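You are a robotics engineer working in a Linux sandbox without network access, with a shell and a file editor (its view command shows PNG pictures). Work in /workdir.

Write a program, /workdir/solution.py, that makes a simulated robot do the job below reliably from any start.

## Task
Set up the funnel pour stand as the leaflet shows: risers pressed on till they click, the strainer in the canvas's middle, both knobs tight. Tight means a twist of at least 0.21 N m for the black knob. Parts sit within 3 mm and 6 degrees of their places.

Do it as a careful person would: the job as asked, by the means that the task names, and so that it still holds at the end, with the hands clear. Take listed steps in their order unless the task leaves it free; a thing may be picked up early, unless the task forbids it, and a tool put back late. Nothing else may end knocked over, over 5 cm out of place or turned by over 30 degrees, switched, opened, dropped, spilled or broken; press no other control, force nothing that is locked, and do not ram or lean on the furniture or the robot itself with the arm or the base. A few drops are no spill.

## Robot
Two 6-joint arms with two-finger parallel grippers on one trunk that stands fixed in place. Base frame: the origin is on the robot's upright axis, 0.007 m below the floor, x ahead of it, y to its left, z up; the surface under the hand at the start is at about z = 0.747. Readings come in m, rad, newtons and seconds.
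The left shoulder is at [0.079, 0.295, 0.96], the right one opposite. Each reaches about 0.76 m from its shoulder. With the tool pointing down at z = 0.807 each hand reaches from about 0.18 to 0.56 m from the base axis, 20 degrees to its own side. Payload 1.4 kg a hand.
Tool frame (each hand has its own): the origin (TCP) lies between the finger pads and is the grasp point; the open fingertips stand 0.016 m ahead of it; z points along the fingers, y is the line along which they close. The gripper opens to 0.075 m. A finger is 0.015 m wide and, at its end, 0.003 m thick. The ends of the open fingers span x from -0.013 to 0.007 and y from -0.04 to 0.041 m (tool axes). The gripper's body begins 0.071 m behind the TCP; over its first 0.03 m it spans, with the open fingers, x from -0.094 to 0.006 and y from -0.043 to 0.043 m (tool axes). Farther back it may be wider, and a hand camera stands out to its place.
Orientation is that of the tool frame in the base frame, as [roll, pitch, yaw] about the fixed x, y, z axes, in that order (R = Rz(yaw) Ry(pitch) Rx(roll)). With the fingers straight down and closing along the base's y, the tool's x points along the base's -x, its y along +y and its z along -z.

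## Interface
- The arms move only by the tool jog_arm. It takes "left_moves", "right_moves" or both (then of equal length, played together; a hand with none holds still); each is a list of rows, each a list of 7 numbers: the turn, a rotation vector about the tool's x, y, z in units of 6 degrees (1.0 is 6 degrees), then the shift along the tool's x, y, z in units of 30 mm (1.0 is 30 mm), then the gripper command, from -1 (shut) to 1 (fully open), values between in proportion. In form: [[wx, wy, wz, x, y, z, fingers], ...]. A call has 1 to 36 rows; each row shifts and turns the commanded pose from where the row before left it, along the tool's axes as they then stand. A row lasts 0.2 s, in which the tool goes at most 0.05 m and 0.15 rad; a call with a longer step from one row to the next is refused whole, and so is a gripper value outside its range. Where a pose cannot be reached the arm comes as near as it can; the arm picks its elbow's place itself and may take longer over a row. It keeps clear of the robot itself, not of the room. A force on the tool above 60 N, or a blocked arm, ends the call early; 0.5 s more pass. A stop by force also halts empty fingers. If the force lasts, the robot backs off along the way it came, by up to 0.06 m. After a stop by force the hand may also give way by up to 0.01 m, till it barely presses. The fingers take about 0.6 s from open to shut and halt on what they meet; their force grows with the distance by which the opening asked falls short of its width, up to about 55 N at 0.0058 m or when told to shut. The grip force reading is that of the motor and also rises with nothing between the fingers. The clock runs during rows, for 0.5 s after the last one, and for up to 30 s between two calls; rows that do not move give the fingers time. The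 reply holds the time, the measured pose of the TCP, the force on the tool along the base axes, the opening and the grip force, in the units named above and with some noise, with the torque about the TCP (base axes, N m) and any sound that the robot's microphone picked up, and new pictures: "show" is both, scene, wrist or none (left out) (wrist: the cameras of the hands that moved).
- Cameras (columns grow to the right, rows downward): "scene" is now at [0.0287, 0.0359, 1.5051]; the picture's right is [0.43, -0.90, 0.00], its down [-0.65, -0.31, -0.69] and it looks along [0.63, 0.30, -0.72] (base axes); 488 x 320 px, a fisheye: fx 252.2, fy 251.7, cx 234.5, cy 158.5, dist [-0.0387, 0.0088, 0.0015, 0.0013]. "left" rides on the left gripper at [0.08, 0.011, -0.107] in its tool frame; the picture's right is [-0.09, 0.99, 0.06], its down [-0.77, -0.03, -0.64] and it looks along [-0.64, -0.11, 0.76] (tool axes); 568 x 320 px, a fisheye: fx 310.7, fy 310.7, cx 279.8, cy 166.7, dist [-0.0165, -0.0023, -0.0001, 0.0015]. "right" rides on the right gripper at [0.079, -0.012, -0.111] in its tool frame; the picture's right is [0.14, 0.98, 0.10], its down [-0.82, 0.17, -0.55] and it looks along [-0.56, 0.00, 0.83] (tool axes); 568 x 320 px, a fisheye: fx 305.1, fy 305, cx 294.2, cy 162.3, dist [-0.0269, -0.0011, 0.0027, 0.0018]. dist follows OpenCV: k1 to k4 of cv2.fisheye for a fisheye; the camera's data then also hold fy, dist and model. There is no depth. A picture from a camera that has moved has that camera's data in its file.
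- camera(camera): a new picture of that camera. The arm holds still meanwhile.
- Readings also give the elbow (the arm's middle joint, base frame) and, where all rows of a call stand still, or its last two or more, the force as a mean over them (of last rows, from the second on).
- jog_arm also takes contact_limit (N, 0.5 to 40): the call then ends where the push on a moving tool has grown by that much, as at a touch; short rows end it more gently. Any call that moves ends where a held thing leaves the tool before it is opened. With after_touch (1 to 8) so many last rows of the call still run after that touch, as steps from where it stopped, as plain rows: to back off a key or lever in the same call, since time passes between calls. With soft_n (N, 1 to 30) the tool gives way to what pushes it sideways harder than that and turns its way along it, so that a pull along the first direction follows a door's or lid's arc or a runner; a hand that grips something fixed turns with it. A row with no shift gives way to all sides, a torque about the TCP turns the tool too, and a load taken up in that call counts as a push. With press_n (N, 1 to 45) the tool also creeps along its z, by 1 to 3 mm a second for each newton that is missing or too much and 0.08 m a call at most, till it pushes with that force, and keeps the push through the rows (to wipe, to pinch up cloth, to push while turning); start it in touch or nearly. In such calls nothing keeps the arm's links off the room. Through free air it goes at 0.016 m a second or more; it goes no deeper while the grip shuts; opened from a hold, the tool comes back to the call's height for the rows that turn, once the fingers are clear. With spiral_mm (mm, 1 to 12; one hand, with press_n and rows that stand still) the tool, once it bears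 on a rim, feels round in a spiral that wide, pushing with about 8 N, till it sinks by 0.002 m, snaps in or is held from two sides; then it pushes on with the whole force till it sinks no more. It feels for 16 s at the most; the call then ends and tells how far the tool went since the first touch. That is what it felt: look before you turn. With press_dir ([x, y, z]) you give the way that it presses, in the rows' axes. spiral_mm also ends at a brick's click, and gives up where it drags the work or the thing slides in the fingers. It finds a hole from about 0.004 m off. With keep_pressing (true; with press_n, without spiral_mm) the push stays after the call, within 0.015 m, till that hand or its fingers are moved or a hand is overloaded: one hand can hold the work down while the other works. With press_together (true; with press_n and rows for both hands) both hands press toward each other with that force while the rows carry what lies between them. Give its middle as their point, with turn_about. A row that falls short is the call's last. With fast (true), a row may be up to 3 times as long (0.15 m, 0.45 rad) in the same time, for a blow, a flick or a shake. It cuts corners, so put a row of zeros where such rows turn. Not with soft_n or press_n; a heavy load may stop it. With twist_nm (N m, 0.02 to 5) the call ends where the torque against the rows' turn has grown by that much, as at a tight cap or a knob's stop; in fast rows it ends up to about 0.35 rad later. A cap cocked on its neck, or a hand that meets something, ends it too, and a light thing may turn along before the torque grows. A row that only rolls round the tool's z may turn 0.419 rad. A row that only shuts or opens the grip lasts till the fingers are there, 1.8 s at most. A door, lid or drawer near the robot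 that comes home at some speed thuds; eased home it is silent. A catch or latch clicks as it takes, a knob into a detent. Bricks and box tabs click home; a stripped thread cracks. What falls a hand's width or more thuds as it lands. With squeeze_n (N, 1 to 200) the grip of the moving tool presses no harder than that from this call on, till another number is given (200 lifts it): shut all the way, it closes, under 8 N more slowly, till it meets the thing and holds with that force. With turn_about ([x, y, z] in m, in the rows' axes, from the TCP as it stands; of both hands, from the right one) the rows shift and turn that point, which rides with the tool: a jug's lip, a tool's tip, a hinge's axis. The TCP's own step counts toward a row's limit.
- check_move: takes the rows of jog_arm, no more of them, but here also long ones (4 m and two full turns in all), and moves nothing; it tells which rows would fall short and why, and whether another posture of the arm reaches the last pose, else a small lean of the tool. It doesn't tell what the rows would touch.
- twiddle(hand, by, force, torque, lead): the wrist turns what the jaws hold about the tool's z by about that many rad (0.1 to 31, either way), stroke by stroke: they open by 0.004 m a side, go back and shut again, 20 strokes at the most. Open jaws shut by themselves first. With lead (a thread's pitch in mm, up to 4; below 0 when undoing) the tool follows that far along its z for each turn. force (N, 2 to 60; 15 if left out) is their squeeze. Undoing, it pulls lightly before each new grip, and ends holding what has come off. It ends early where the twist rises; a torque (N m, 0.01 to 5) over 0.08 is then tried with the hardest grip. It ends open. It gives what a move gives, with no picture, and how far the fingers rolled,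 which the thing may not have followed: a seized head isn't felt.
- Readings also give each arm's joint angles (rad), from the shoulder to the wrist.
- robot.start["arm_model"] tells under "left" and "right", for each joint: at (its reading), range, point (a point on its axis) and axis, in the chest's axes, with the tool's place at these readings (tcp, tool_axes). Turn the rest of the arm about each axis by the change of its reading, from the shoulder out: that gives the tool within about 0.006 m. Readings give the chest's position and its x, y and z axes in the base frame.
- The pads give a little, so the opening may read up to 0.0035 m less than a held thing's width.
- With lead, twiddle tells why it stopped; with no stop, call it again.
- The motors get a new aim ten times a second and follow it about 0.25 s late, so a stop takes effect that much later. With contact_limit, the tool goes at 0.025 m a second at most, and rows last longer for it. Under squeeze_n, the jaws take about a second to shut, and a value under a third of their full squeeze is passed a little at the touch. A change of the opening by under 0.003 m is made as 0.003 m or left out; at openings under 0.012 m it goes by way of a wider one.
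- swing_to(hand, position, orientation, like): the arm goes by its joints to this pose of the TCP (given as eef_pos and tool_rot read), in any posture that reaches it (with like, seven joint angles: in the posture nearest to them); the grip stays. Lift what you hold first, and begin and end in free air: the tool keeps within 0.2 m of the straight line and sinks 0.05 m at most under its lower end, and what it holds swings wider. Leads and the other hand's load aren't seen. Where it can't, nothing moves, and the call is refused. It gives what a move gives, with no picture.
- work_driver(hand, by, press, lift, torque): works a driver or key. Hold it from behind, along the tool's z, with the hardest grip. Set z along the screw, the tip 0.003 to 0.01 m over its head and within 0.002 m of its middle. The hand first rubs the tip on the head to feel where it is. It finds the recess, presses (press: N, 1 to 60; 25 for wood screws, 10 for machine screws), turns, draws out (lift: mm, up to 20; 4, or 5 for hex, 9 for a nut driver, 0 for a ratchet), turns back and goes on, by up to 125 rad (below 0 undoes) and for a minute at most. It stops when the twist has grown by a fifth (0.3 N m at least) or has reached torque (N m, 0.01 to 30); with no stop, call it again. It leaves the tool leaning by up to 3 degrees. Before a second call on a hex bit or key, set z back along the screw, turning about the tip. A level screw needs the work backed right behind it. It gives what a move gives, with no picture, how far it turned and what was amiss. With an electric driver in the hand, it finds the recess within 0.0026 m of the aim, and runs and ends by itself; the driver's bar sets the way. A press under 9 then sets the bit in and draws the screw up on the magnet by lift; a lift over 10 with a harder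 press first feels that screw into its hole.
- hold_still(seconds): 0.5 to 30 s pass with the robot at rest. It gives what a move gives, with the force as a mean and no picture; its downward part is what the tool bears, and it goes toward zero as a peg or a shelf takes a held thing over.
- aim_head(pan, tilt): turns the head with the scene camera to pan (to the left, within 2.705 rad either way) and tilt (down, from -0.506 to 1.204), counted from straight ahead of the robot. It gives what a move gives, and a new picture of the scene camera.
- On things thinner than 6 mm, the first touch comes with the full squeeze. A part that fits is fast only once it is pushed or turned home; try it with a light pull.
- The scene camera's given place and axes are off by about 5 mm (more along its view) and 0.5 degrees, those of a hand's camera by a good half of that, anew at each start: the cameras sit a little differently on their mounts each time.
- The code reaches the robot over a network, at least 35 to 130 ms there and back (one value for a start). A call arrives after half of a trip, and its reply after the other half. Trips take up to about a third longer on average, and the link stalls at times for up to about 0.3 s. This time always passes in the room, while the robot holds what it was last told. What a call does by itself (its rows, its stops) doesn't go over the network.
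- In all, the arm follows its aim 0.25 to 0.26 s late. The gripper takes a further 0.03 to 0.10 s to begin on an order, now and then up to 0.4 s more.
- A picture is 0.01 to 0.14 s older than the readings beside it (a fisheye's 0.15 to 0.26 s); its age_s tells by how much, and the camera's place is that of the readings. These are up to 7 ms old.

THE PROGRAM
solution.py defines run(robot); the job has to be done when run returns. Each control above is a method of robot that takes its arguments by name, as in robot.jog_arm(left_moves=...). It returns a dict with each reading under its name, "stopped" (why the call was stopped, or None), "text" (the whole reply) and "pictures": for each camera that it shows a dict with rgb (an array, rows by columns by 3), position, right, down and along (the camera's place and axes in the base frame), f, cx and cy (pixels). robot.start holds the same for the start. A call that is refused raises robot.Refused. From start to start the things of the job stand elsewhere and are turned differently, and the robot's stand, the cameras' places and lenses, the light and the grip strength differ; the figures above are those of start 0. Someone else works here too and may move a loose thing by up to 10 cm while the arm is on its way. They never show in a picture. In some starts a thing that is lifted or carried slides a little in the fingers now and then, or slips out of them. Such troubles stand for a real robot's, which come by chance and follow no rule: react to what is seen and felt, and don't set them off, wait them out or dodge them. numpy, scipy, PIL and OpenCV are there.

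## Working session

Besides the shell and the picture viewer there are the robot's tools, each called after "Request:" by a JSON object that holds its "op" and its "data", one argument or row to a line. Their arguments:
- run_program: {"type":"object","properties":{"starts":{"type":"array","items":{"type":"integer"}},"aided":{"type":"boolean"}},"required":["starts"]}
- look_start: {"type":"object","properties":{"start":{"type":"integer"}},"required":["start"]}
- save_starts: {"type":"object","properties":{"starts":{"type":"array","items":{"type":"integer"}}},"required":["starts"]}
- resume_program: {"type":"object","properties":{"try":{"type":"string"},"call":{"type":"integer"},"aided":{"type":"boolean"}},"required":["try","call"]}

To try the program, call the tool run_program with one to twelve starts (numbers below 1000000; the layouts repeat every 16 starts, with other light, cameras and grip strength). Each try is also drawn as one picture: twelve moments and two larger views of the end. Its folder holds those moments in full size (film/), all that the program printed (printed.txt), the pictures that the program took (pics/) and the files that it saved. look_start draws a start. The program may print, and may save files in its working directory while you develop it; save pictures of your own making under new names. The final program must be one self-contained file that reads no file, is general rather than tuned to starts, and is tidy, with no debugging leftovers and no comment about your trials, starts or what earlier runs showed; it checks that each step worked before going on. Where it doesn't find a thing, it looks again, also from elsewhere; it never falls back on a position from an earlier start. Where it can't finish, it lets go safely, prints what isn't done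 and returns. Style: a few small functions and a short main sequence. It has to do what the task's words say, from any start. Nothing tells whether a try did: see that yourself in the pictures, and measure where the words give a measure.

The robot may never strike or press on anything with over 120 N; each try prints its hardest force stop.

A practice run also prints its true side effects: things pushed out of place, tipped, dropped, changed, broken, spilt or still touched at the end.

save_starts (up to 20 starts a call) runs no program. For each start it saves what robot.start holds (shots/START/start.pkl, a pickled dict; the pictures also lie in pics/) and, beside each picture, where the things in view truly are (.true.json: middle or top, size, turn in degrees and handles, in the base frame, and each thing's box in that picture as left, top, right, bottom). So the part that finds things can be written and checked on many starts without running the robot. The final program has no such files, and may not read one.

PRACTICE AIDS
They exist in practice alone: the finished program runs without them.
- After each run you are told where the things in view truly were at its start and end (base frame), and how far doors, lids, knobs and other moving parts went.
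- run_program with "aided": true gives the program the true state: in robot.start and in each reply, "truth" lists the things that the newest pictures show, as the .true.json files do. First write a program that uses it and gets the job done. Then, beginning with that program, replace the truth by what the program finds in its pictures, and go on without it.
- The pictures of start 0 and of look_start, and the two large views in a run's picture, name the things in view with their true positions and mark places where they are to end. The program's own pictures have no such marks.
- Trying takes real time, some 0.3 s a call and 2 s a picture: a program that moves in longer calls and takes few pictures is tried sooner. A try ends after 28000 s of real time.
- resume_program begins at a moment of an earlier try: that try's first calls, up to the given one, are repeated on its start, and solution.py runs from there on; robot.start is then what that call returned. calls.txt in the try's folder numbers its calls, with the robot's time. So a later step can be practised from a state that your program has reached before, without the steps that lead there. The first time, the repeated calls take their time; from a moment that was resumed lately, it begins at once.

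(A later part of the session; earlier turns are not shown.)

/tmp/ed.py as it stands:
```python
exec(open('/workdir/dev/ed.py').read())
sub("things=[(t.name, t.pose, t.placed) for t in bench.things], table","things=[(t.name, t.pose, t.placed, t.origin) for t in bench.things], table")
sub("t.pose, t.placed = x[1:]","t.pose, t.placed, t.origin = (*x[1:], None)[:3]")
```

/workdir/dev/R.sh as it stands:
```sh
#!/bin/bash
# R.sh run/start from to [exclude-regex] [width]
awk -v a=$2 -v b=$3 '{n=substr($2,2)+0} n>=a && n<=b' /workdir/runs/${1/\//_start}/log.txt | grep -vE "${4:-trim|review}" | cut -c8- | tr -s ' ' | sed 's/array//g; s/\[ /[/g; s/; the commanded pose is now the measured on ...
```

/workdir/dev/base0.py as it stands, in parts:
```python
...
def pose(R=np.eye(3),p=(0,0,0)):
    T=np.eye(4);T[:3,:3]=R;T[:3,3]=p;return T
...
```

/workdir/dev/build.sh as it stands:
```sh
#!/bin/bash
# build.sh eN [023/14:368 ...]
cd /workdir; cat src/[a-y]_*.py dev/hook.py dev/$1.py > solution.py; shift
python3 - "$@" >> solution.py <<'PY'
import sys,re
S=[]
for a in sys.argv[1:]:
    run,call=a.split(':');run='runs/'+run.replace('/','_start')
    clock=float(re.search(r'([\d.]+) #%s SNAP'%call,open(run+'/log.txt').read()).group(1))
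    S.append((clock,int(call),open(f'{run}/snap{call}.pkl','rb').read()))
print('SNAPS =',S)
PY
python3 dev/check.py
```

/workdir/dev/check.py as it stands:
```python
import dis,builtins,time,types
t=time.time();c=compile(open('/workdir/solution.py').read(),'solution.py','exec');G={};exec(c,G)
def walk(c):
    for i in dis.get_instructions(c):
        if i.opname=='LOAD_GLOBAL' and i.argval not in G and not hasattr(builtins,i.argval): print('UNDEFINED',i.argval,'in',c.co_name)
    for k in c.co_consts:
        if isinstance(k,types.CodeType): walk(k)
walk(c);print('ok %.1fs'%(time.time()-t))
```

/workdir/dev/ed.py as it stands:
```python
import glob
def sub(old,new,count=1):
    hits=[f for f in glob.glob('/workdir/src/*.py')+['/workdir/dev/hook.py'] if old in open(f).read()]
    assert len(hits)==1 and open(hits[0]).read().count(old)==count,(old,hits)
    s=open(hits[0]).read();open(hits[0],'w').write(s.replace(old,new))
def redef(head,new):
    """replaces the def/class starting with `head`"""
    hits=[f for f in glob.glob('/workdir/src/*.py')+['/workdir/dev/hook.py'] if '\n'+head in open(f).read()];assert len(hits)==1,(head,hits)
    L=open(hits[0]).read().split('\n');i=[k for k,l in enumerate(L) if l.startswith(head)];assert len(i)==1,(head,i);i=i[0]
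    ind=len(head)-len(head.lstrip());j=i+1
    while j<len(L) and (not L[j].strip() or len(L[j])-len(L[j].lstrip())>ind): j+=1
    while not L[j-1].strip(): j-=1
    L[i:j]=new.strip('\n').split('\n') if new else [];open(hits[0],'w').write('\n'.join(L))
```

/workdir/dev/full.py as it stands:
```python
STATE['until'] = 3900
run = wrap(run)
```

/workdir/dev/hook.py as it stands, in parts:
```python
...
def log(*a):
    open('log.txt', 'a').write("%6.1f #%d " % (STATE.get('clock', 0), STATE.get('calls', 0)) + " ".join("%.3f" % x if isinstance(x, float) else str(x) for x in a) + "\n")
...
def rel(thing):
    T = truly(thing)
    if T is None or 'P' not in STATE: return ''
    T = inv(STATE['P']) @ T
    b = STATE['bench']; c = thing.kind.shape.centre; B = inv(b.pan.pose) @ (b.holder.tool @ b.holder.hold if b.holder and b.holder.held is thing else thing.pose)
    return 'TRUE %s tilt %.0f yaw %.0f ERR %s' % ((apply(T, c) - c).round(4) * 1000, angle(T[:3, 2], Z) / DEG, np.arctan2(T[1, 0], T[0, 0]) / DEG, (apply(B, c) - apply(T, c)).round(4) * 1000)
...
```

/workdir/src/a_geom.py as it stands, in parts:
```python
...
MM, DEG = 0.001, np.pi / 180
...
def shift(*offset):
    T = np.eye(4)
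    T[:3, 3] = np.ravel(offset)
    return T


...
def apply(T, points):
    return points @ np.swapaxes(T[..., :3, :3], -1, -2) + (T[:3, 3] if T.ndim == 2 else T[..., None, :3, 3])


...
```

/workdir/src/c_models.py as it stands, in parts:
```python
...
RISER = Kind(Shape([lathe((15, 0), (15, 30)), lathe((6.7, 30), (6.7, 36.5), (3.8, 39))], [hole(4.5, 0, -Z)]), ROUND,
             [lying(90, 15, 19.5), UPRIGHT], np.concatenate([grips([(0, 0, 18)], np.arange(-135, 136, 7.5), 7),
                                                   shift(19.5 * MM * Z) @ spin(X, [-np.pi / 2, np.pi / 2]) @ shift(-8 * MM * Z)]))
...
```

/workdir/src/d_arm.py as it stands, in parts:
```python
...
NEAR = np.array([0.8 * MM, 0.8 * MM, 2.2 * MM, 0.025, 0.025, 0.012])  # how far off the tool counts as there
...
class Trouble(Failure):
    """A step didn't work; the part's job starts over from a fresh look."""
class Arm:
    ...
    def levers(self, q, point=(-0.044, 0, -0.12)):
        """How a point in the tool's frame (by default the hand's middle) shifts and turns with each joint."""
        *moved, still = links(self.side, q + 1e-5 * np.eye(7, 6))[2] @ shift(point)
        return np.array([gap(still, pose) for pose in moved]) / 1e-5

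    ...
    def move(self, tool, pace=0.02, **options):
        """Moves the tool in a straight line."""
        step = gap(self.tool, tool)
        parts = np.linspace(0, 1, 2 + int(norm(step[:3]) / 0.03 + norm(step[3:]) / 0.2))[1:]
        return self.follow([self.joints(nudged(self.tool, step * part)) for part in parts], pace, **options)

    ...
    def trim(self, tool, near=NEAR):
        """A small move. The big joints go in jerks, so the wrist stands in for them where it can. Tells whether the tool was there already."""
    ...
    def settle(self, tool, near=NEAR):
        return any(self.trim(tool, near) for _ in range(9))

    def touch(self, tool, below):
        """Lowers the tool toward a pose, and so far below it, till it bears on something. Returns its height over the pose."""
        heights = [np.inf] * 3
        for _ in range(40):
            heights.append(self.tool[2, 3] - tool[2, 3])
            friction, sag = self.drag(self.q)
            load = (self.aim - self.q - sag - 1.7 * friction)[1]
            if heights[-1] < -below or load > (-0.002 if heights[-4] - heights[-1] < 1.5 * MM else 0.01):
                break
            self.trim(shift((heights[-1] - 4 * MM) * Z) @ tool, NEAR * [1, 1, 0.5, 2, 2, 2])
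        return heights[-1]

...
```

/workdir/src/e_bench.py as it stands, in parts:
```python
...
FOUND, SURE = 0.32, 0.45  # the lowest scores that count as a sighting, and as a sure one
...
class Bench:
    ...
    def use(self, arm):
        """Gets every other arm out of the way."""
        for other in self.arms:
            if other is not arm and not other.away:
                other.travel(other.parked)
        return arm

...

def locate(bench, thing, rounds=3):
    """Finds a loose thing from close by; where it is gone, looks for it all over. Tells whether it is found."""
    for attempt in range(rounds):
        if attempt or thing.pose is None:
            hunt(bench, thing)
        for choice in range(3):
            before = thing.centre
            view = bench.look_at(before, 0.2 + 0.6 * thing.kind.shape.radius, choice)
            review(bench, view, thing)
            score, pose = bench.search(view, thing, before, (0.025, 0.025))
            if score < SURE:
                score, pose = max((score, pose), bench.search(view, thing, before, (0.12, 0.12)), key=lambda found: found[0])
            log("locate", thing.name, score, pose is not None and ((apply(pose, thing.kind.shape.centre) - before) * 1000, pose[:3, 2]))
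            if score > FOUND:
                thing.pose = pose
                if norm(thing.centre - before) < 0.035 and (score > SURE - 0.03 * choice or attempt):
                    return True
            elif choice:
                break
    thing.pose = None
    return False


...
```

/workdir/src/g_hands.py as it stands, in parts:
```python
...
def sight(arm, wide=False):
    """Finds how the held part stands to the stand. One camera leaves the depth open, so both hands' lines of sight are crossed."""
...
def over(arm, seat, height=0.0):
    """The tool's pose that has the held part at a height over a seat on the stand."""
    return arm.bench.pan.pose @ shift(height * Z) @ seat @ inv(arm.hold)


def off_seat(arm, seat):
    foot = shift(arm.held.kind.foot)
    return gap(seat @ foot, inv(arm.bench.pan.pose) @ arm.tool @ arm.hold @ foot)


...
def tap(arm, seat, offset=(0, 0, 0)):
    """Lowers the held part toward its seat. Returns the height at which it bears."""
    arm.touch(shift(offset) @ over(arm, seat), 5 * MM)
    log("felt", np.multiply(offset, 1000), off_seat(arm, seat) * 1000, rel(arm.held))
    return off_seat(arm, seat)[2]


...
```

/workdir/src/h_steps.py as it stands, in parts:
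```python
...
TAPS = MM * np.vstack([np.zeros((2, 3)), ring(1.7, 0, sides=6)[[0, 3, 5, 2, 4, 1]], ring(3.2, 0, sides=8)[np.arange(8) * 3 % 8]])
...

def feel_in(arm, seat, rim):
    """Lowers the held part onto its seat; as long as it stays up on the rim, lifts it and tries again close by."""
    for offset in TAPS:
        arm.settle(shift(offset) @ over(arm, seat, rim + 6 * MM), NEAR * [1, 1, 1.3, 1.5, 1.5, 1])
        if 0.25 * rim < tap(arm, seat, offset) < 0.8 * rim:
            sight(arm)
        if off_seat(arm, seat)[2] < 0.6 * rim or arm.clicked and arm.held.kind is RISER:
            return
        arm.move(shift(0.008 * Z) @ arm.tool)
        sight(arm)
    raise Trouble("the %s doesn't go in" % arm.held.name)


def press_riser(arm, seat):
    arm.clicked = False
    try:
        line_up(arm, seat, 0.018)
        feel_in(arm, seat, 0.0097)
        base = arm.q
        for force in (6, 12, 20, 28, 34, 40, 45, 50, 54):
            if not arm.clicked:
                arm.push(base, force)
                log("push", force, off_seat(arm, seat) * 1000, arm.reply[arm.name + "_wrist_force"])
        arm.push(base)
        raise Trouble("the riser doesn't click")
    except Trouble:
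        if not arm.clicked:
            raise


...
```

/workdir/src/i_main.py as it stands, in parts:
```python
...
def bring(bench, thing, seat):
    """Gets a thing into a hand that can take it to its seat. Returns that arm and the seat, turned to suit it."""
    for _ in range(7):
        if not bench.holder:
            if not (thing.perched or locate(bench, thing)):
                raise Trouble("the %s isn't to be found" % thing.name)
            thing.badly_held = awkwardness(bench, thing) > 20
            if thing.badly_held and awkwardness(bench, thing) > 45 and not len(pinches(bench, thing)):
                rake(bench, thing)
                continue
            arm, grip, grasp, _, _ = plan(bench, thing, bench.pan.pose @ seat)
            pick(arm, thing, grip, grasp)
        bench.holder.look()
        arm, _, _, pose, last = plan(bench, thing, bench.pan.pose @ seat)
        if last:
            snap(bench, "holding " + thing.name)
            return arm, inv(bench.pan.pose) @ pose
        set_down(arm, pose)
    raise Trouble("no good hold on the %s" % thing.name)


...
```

```bash
cd /workdir; dev/R.sh 052/0 640 680 "review|cross|anchor|side|hold" 170; echo; dev/R.sh 052/0 1550 1556 "review" 250
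```

```text
#640 trim (0, 1, 0) [-0.6 0.6 -5.1 1. 1.4 -1.9] [1.9 -0. 1. ] [0.2 1. 0.7 -2.1 1.4 -1.4]
#641 trim (0, 0, 0) [1.9 -0. 1. -2.8 -12.4 -1.9] [0.4 0.3 1.2] [0.2 1. 0.4 -2.2 1.6 -1.2]
#642 trim (0, 1, 0) [0.4 0.3 -4. -1.7 -7.2 2.4] [-2. 0.5 -1.8] [0.2 1.2 0.2 -1.7 1.6 1. ]
#643 trim (0, 1, 0) [-2. 0.5 -4. -1.8 1.1 -0.6] [-3.3 0.8 -2.7] [0.2 1.5 0.1 -0.8 1.5 1. ]
#644 trim (0, 1, 0) [-3.3 0.8 -4. -1.2 5.3 -0.6] [-3.2 0.7 -3.8] [0.2 1.8 0.1 1.4 1.4 0.9]
#645 trim (0, 1, 0) [-3.2 0.7 -4. -1.6 3.9 -0.6] [-3. 0.7 -3.8] [0.2 2.2 0.2 1.7 1.3 0.9]
#645 felt [0. 0. 0.] [0.7 2.9 10.6 2.4 1.9 0.6] TRUE [-40.7 -39.3 18.5] tilt 0 yaw -61 ERR [-0.5 0.2 0.6]
#649 trim (0, 1, 0) [-4.2 0.9 -2.8 -4.3 0.5 -1. ] [-0.7 -0. -0.8] [0.2 1. -0.2 1.6 -1.1 0.9]
#650 trim (0, 1, 0) [-0.7 -0. -4. -8.4 -14.8 -0.9] [1.4 -0.6 0.2] [0.1 1. -0.1 -1.5 -1.2 0.9]
#651 trim (0, 1, 0) [1.4 -0.6 -4. -11.4 -25.5 -0.7] [1.1 -0.5 -3.3] [0.1 1.3 -0.1 -2.7 -1.3 0.9]
#652 trim (0, 1, 0) [1.1 -0.5 -4. -11.1 -24.5 -0.7] [1.1 -0.5 -3.8] [0.1 1.7 -0. -3.9 -1.4 0.9]
#653 trim (0, 1, 0) [1.1 -0.5 -4. -11.1 -24.6 -0.7] [1.1 -0.3 -3.6] [0.1 2.1 -0. -5.2 -1.5 0.8]
#653 felt [0. 0. 0.] [-0.3 -1.1 11. -24.7 11.6 1.2] TRUE [-41.8 -43.3 18.5] tilt 2 yaw -61 ERR [-0.3 0.6 0.9]
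#657 trim (0, 0, 0) [1.8 1. -2.1 -11.5 -23.2 -0.8] [1.2 1.1 -2.2] [0.1 -1.1 -0.4 -1.4 1.7 0.8]
#658 trim (0, 0, 0) [1.2 1.1 -2.2 -10.8 -20.7 -0.8] [0.7 -0.6 -2.6] [0.1 -1.1 -0.2 -1.7 1.5 0.7]
#659 trim (0, 1, 0) [0.7 -0.6 -4. -19.9 -18.2 -0.9] [-1.3 -0. -1.2] [0.1 1.1 -0.1 -1.5 -1.2 0.7]
#660 trim (0, 1, 0) [-1.3 -0. -4. -18.3 -12.5 -1.1] [-1.6 0.4 -0.7] [0.1 1.2 -0. -0.9 -1.2 0.7]
#661 trim (0, 1, 0) [-1.6 0.4 -4. -16.8 -13.5 -1. ] [-1.9 0.5 -2.9] [0.1 1.5 -0. -0.8 -1.2 0.6]
#662 trim (0, 1, 0) [-1.9 0.5 -4. -16.7 -13.2 -1.2] [-1.8 0.5 -3.8] [0.1 1.9 -0. -0.8 -1.3 0.6]
#663 trim (0, 1, 0) [-1.8 0.5 -4. -16.8 -13.3 -1.2] [-2.2 0.6 -3.6] [0.1 2.2 0.2 -1. -1.3 0.6]
#663 felt [1.5 0.8 0. ] [-0.2 3.7 10.6 -13.8 17. 1.2] TRUE [-41.7 -38.3 18.5] tilt 1 yaw -61 ERR [-0.2 0.3 0.6]
#667 trim (0, 1, 0) [-5.3 -1.2 0.5 -13.9 -13. -1.3] [2. -0.8 0.5] [0.1 -1.4 -0.6 1.4 -1.4 0.5]
#668 trim (0, 1, 1) [2. -0.8 0.5 -9. -42. -1.2] [-1.6 0.3 -2.1] [0.1 -1.5 1.9 -2.2 -1.5 -1.1]
#669 trim (0, 0, 0) [-1.6 0.3 -2.1 3.1 -0.6 -1.2] [-1.9 0.5 -4.4] [0.1 -1.1 0.7 1.7 -1.5 -1.2]
#670 trim (0, 1, 0) [-1.9 0.5 -4.4 4.7 3.9 -1.1] [-1.5 0.8 -4.2] [0.1 1.5 0.3 1.6 -1.4 -1.3]
#671 trim (0, 1, 0) [-1.5 0.8 -4.2 6.5 2.4 -0.7] [1.9 -0.2 3. ] [0.1 1.1 0.2 -1.2 1.2 -1.1]
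#672 trim (0, 1, 0) [1.9 -0.2 3. 1.5 -15.9 1.5] [1.9 -0.2 3. ] [0.1 -1.3 0.1 -1.4 1.3 1.1]
#673 trim (0, 1, 0) [1.9 -0.2 3. 1.5 -15.9 1.5] [1.2 -0. 2.4] [0.1 -1.6 0. -1.4 1.5 1.1]
#674 trim (0, 0, 0) [1.2 -0. 2.4 2.2 -12.2 -0.7] [0.6 0.1 1.7] [0.1 -1.5 0.1 -1.8 1.6 1. ]
#675 trim (0, 1, 0) [0.6 0.1 -4. 2.8 -9.8 -0.7] [-0.4 -0.2 -1.3] [0.1 1.1 0. -1.9 1.5 1. ]
#676 trim (0, 1, 0) [-0.4 -0.2 -4. 0.3 -7.8 -0.9] [-0.4 -0.2 -3.9] [0.1 1.5 0. -2.5 -1.1 1. ]
#677 trim (0, 1, 0) [-0.4 -0.2 -4. 0.4 -7.6 -0.9] [-0.3 -0.2 -3.6] [0.1 1.9 0. -3.2 -1.3 0.9]
#678 trim (0, 1, 0) [-0.3 -0.2 -4. 0.1 -8.4 -1.1] [-0.8 -0. -3.7] [0.1 2.2 0.2 -3.9 -1.4 0.7]
#678 felt [-1.5 -0.8 0. ] [0.8 -0.7 10.5 -8. -0.1 2.5] TRUE [-40.8 -43.3 18.5] tilt 0 yaw -61 ERR [-0.4 0.8 0.5]

#1551 hold 0.576 [-0.7 -0.1 0.2 -0.9 5.7 0.2]
#1551 plan knob take [inf 0.] put [inf 0.2] total 1.742 spot 0 arm 1 grip 16 0.000 [0.3 0. -1. ] [0.2 -0.2 -1. ] [0.5 0.3 0.9]
#1551 SNAP holding knob
#1551 arc 13 [1. 0. 1. inf inf inf inf inf inf inf 0.7 0. 0.9 1. 0.9 0.9]
#1553 watch 71 1 10.814 10.826
#1554 > jog_arm right hand out of reach, approached as far as the arm can: row 34 (row 34: the arm would meet the other arm; short by 0.009 m and 0.0 rad)
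```

```bash
cd /workdir; for s in 0 10 15 2 12 6 7 11; do echo "== $s"; grep -E "locate riser|hunt" runs/052_start$s/log.txt | awk '{n=substr($2,2)+0} n>60' | sed 's/array//g' | tr -s ' ' | awk '/hunt/{h++; next} {if(h)printf("[hunt x%d] ",h); h=0; printf("%s %s z=%s; ", $2,$5,$NF)} END{if(h)printf("[hunt x%d] ",h); print ""}' | sed 's/\]))//g' | cut -c1-1100; done
```

```text
== 0
#67 0.588 z=; #70 0.554 z=; #73 0.516 z=; #85 0.530 z=; #124 0.514 z=; #152 0.374 z=1.; #155 0.360 z=1.; #158 0.283 z=1.; [hunt x8] #188 0.552 z=1.; #341 0.537 z=; #381 0.361 z=1.; #385 0.455 z=1.; #434 0.541 z=; #473 0.342 z=1.; #476 0.434 z=1.; #542 0.596 z=; #581 0.440 z=1.; #584 0.364 z=1.; #587 0.286 z=1.; [hunt x8] #617 0.538 z=1.; 
== 10
#68 0.496 z=; #71 0.536 z=; #74 0.518 z=; #92 0.550 z=; #123 0.429 z=1.; #126 0.536 z=1.; #188 0.578 z=; #203 0.513 z=; #236 0.522 z=1.; #290 0.576 z=; #305 0.561 z=; #342 0.428 z=1.; #345 0.444 z=1.; #401 0.542 z=; #434 0.518 z=0.; #467 0.524 z=1.; 
== 15
#64 0.661 z=; #67 0.630 z=; #70 0.661 z=; [hunt x3] #97 0.642 z=; #132 0.563 z=1.; #183 0.582 z=; #217 0.560 z=1.; #265 0.622 z=; #302 0.574 z=1.; #353 0.603 z=; #393 0.613 z=-0.; #429 0.542 z=1.; 
== 2
#64 0.574 z=; #67 0.615 z=; #70 0.588 z=; [hunt x16] #164 0.625 z=; #198 0.570 z=1.; #318 0.610 z=; #347 0.572 z=1.; #462 0.587 z=1.; #523 0.536 z=1.; #585 0.616 z=; #622 0.540 z=1.; 
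== 12
#65 0.626 z=; [hunt x8] #107 0.598 z=; #145 0.535 z=1.; #232 0.617 z=-0.; #269 0.572 z=1.; #398 0.557 z=; #425 0.282 z=; #428 0.214 z=; [hunt x8] #455 0.318 z=1.; #458 0.304 z=; [hunt x4] #473 0.588 z=0.; #496 0.544 z=; #530 0.556 z=1.; #655 0.328 z=; #658 0.321 z=; #661 0.332 z=; [hunt x8] #688 0.339 z=; #701 0.143 z=1.; #704 0.148 z=1.; [hunt x8] #731 0.166 z=; #734 0.199 z=; [hunt x1] #740 0.181 z=; #743 0.202 z=1.; #752 0.525 z=; #790 0.558 z=; #835 0.565 z=1.; 
== 6
#61 0.609 z=; #64 0.636 z=-0.; #67 0.595 z=; #84 0.527 z=-0.; #125 0.564 z=1.; #225 0.521 z=; #265 0.555 z=-0.; #301 0.523 z=1.; #365 0.613 z=; #403 0.497 z=1.; #554 0.578 z=1.; #617 0.434 z=; #620 0.548 z=; #653 0.564 z=; #691 0.549 z=1.; 
== 7
#66 0.545 z=; #70 0.596 z=; #82 0.603 z=; #118 0.517 z=1.; #176 0.589 z=-0.; #213 0.508 z=1.; #265 0.587 z=; #300 0.487 z=1.; #346 0.593 z=; #375 0.556 z=-0.; #412 0.461 z=1.; [hunt x8] 
== 11
#68 0.590 z=; #71 0.554 z=; #99 0.592 z=; #134 0.542 z=-0.; #167 0.569 z=1.; #230 0.634 z=0.; #262 0.536 z=1.; #309 0.557 z=; #343 0.519 z=-0.; #379 0.538 z=1.; #436 0.550 z=; #466 0.551 z=1.; [hunt x208] 
```

```bash
cd /workdir; cp -r src /tmp/src_bak4; cat > /tmp/e.py <<'EOF'
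exec(open('/workdir/dev/ed.py').read())
sub('''    def touch(self, tool, below):
        """Lowers the tool toward a pose, and so far below it, till it bears on something. Returns its height over the pose."""''',
'''    def touch(self, tool, below, up=Z):
        """Lowers the tool toward a pose, and so far below it, till it bears on something. Returns its height over the pose."""''')
sub("self.trim(shift((heights[-1] - 4 * MM) * Z) @ tool,", "self.trim(shift((heights[-1] - 4 * MM) * up) @ tool,")
redef('def feel_in(', '''
def feel_in(arm, seat, rim):
    """Lowers the held part onto its seat; as long as it stays up on the rim, lifts it and tries again close by.

    It passes the rim on the shoulder's own arc, which it keeps to however that joint jerks."""
    for offset in TAPS:
        mouth, arc = shift(offset) @ over(arm, seat, rim), arm.levers(arm.q, apply(arm.hold, arm.held.kind.foot))[1, :3]
        arm.settle(shift(7 * MM * arc / arc[2]) @ mouth, NEAR * [1, 1, 1.3, 1.5, 1.5, 1])
        if arm.touch(mouth, 2 * MM, arc / arc[2]) < -2 * MM and tap(arm, seat, offset) > 0.25 * rim:
            sight(arm)
        log("tapped", np.multiply(offset, 1000), off_seat(arm, seat) * 1000, rel(arm.held))
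        if off_seat(arm, seat)[2] < 0.6 * rim or arm.clicked and arm.held.kind is RISER:
            return
        arm.move(shift(0.008 * Z) @ arm.tool)
        sight(arm)
    raise Trouble("the %s doesn't go in" % arm.held.name)
''')
sub("        base = arm.q\n", "        base = arm.bench.use(arm).q\n")
sub("def locate(bench, thing, rounds=3):", "def locate(bench, thing, rounds=3, sure=SURE):")
sub("(score > SURE - 0.03 * choice or attempt)", "(score > sure - 0.03 * choice or attempt)")
sub('''    for _ in range(7):
        if not bench.holder:
            if not (thing.perched or locate(bench, thing)):''','''    for passes in range(7):
        if not bench.holder:
            if not (thing.perched or locate(bench, thing, sure=FOUND if passes else SURE)):''')
EOF
python3 /tmp/e.py; cat dev/short.py dev/late.py dev/par.sh dev/sim1.py; grep SNAP runs/052_start0/log.txt | head -12
```

```text
STEPS = [(STEPS[0][0], STEPS[0][1], STEPS[0][2])]
_let_go = let_go
def let_go(arm):
    _let_go(arm); P = STATE['P']; arm.look(); log('PAN moved', gap(P, STATE['P']) * 1000); raise TimeoutError
run = wrap(run)
STEPS = STEPS[3:]
run = wrap(run)
#!/bin/bash
cd /workdir; export OMP_NUM_THREADS=1; f=$1; shift; echo $@ | xargs -n $(( ($# + 1) / 2 )) -P 2 python3 dev/$f.py 2>&1
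exec(open('/workdir/dev/sim.py').read().replace("        for k in range(6):","        for k in range(6*(name==os.environ['ONLY'])):").replace("o+=' '+name[:2]+':'","o+=' '*(name==os.environ['ONLY'])"))
 191.0 #82 SNAP calibrated
 420.2 #200 SNAP holding riser
 590.5 #336 SNAP riser
 717.8 #401 SNAP holding riser
 760.8 #429 SNAP riser
 885.4 #495 SNAP holding riser
 943.8 #537 SNAP riser
1125.6 #630 SNAP holding riser
1254.8 #730 SNAP riser
1283.1 #749 SNAP holding canvas
1330.8 #774 SNAP canvas
1419.5 #831 SNAP holding strainer
```

```bash
cd /workdir; dev/build.sh short 052/0:200 052/0:630; (ONLY=canvas timeout 560 dev/par.sh sim1 0 1 2 3 4 5 6 7 8 9 10 11 12 13 14 15 | cut -c1-200)
```

```text
ok 0.9s
8: L40/61 0s
0: L45/60 0s
9: L39/65 0s
1: R40/61 0s
10: R39/65 0s
2: L40/61 0s
11: L42/56 0s
3: R42/56 0s
12: L40/61 0s
4: L38/65 0s
13: R40/61 0s
5: L40/61 0s
14: R41/65 0s
6: L43/55 0s
15: R40/60 0s
7: L40/60 0s
```

Request:
{"op": "resume_program", "data": {
  "try": "052_start0",
  "call": 200,
  "aided": true
}}

```text
start 0: the program ran to its end; ended at 464 s after 31 calls; force stops 0; side effects: none; picture: runs/054_start0/film.png
truly, at the start (base frame, m): drip pan middle [0.502, 0.194, 0.764], turned -89.0 degrees; primed canvas middle [0.49, 0.463, 0.792], turned 92.0 degrees; pink strainer middle [0.385, -0.297, 0.759], turned 6.0 degrees; square post middle [0.297, 0.467, 0.757], turned 98.0 degrees; square post middle [0.368, 0.439, 0.757], turned 109.0 degrees; oak bridge middle [0.304, 0.207, 0.766], turned 100.0 degrees; purple funnel middle [0.641, -0.045, 0.78], turned 94.0 degrees; white funnel middle [0.32, -0.197, 0.78], turned -167.0 degrees; teal funnel middle [0.494, -0.073, 0.761], turned 157.0 degrees; yellow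 riser middle [0.426, -0.023, 0.762], turned 141.0 degrees; yellow riser middle [0.395, -0.203, 0.762], turned 76.0 degrees; yellow riser middle [0.287, -0.062, 0.762], turned -94.0 degrees; yellow riser middle [0.487, -0.209, 0.762], turned -49.0 degrees; black knob middle [0.3, 0.02, 0.755], turned -145.0 degrees; black knob middle [0.346, -0.016, 0.755], turned 168.0 degrees; wooden trestle middle [0.304, 0.207, 0.754], turned -90.0 degrees
truly, at the end (base frame, m): drip pan middle [0.502, 0.194, 0.764], turned -89.0 degrees; primed canvas middle [0.49, 0.463, 0.792], turned 92.0 degrees; pink strainer middle [0.385, -0.297, 0.759], turned 6.0 degrees; square post middle [0.297, 0.467, 0.757], turned 98.0 degrees; square post middle [0.368, 0.439, 0.757], turned 109.0 degrees; oak bridge middle [0.304, 0.207, 0.766], turned 100.0 degrees; purple funnel middle [0.679, -0.1, 0.762], turned 64.0 degrees; white funnel middle [0.32, -0.197, 0.78], turned -167.0 degrees; teal funnel middle [0.494, -0.073, 0.761], turned 157.0 degrees; yellow riser middle [0.426, -0.023, 0.762], turned 141.0 degrees; yellow riser middle [0.395, -0.203, 0.762], turned 76.0 degrees; yellow riser middle [0.544, 0.152, 0.774], turned -83.0 degrees; yellow riser middle [0.487, -0.209, 0.762], turned -49.0 degrees; black knob middle [0.3, 0.02, 0.755], turned -145.0 degrees; black knob middle [0.346, -0.016, 0.755], turned 168.0 degrees; leaflet middle [0.798, 0.16, 0.879], turned -88.0 degrees
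TimeoutError
```

```bash
cd /workdir; dev/R.sh 054/0 200 240 "review|cross|anchor|side|hold" 170
```

```text
#203 plan riser take [inf 0.] put [26.7 0. ] total 0.094 spot 0 arm 1 grip 39 0.000 [-0. -0. -1.] [0. -0. -1.] [0.5 0.2 0.8]
#205 watch 80 32 5.089 10.341
#209 line [-0.5 1.6 37.2 2.1 1.5 -7.5]
#210 trim (0, 1, 1) [-1.6 -0.5 -19.2 -1.5 2. 7.5] [0.7 -0.6 -2.6] [-0.1 1.1 1.1 -1.8 -1.2 1.4]
#212 line [-0.8 -0.8 20.2 -4.8 -1.5 -2.4]
#213 trim (0, 1, 0) [3.3 -1.8 -3.5 1.6 -4.7 2.4] [-0.6 -0.3 -0.5] [-0.1 1.2 0.6 -1.6 -1.4 0.9]
#214 trim (0, 1, 0) [-1.8 0.3 -4. 7.3 9.1 -4.9] [0.2 0.4 0.6] [-0.1 1.1 0.3 1.1 -1.2 -0.9]
#215 trim (0, 1, 0) [-1.5 1.1 -4. 7.4 -1.9 1.5] [-1.1 0.9 -3.2] [-0.1 1.4 0.1 1.1 1.2 1.2]
#216 trim (0, 1, 0) [-1.4 1. -4. 6.7 -3.6 1.5] [-0.3 0.2 -0.9] [-0.1 1.4 0.1 1.1 1.2 1.2]
#217 trim (0, 1, 0) [-1.4 0.6 -4. 2.6 -9.1 0.7] [-1.2 0.4 0.3] [-0.1 1.4 0. 1.7 1.2 1.2]
#218 trim (0, 1, 0) [0.6 -0.4 -4. 0.6 -11.5 -0.4] [0. -0.4 -0.2] [-0.1 1.4 0.1 -1. 1. 0.7]
#219 trim (0, 1, 0) [0. -0.4 -4. -0. -10.3 -6.4] [-0.7 -0.1 -4. ] [-0.1 1.7 0. -1.4 -1.1 -1.3]
#220 trim (0, 1, 0) [-0.7 -0.1 -4. 0.9 -8. -3.5] [-0.8 -0. -3.9] [-0.1 2. -0. -1.6 -1.3 -1.6]
#221 trim (0, 1, 0) [-0.8 -0. -4. 1.1 -7.5 -3.5] [-0.7 -0. -3.6] [-0.1 2.2 -0. -2. -1.4 -1.7]
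#221 felt [0. 0. 0.] [-0. 0.8 -0. -8.1 -0.6 1.3] TRUE [42.7 42.3 8.5] tilt 1 yaw 6 ERR [-0.8 0.6 -0. ]
#221 tapped [0. 0. 0.] [-0. 0.8 -0. -8.1 -0.6 1.3] TRUE [42.7 42.3 8.5] tilt 1 yaw 6 ERR [-0.8 0.6 -0. ]
#223 slant 0.000
#224 push 6 [-0. 0.8 -0. -8.1 -0.6 1.3] [1.7, -1.1, 5.8]
#224 slant 0.000
#225 push 12 [0.1 0.1 -1. -10.9 -1.4 1.3] [4.9, -1.9, 12.0]
#225 slant 0.000
#226 > jog_arm heard: snap
#226 push 20 [-0.3 -2. -3.9 -18.3 -0.8 1.3] [0.6, -1.1, 18.4]
#231 PAN moved [0. 0. 0. 0. 0. 0.]
#231 line 1699, in run / line 1651, in run / line 1630, in install / line 1734, in let_go TimeoutError
#231 cpu 2 MB 143
```

```bash
cd /workdir; sed -i 's/3900/4600/' dev/full.py; dev/build.sh full
```

```text
ok 1.0s
```

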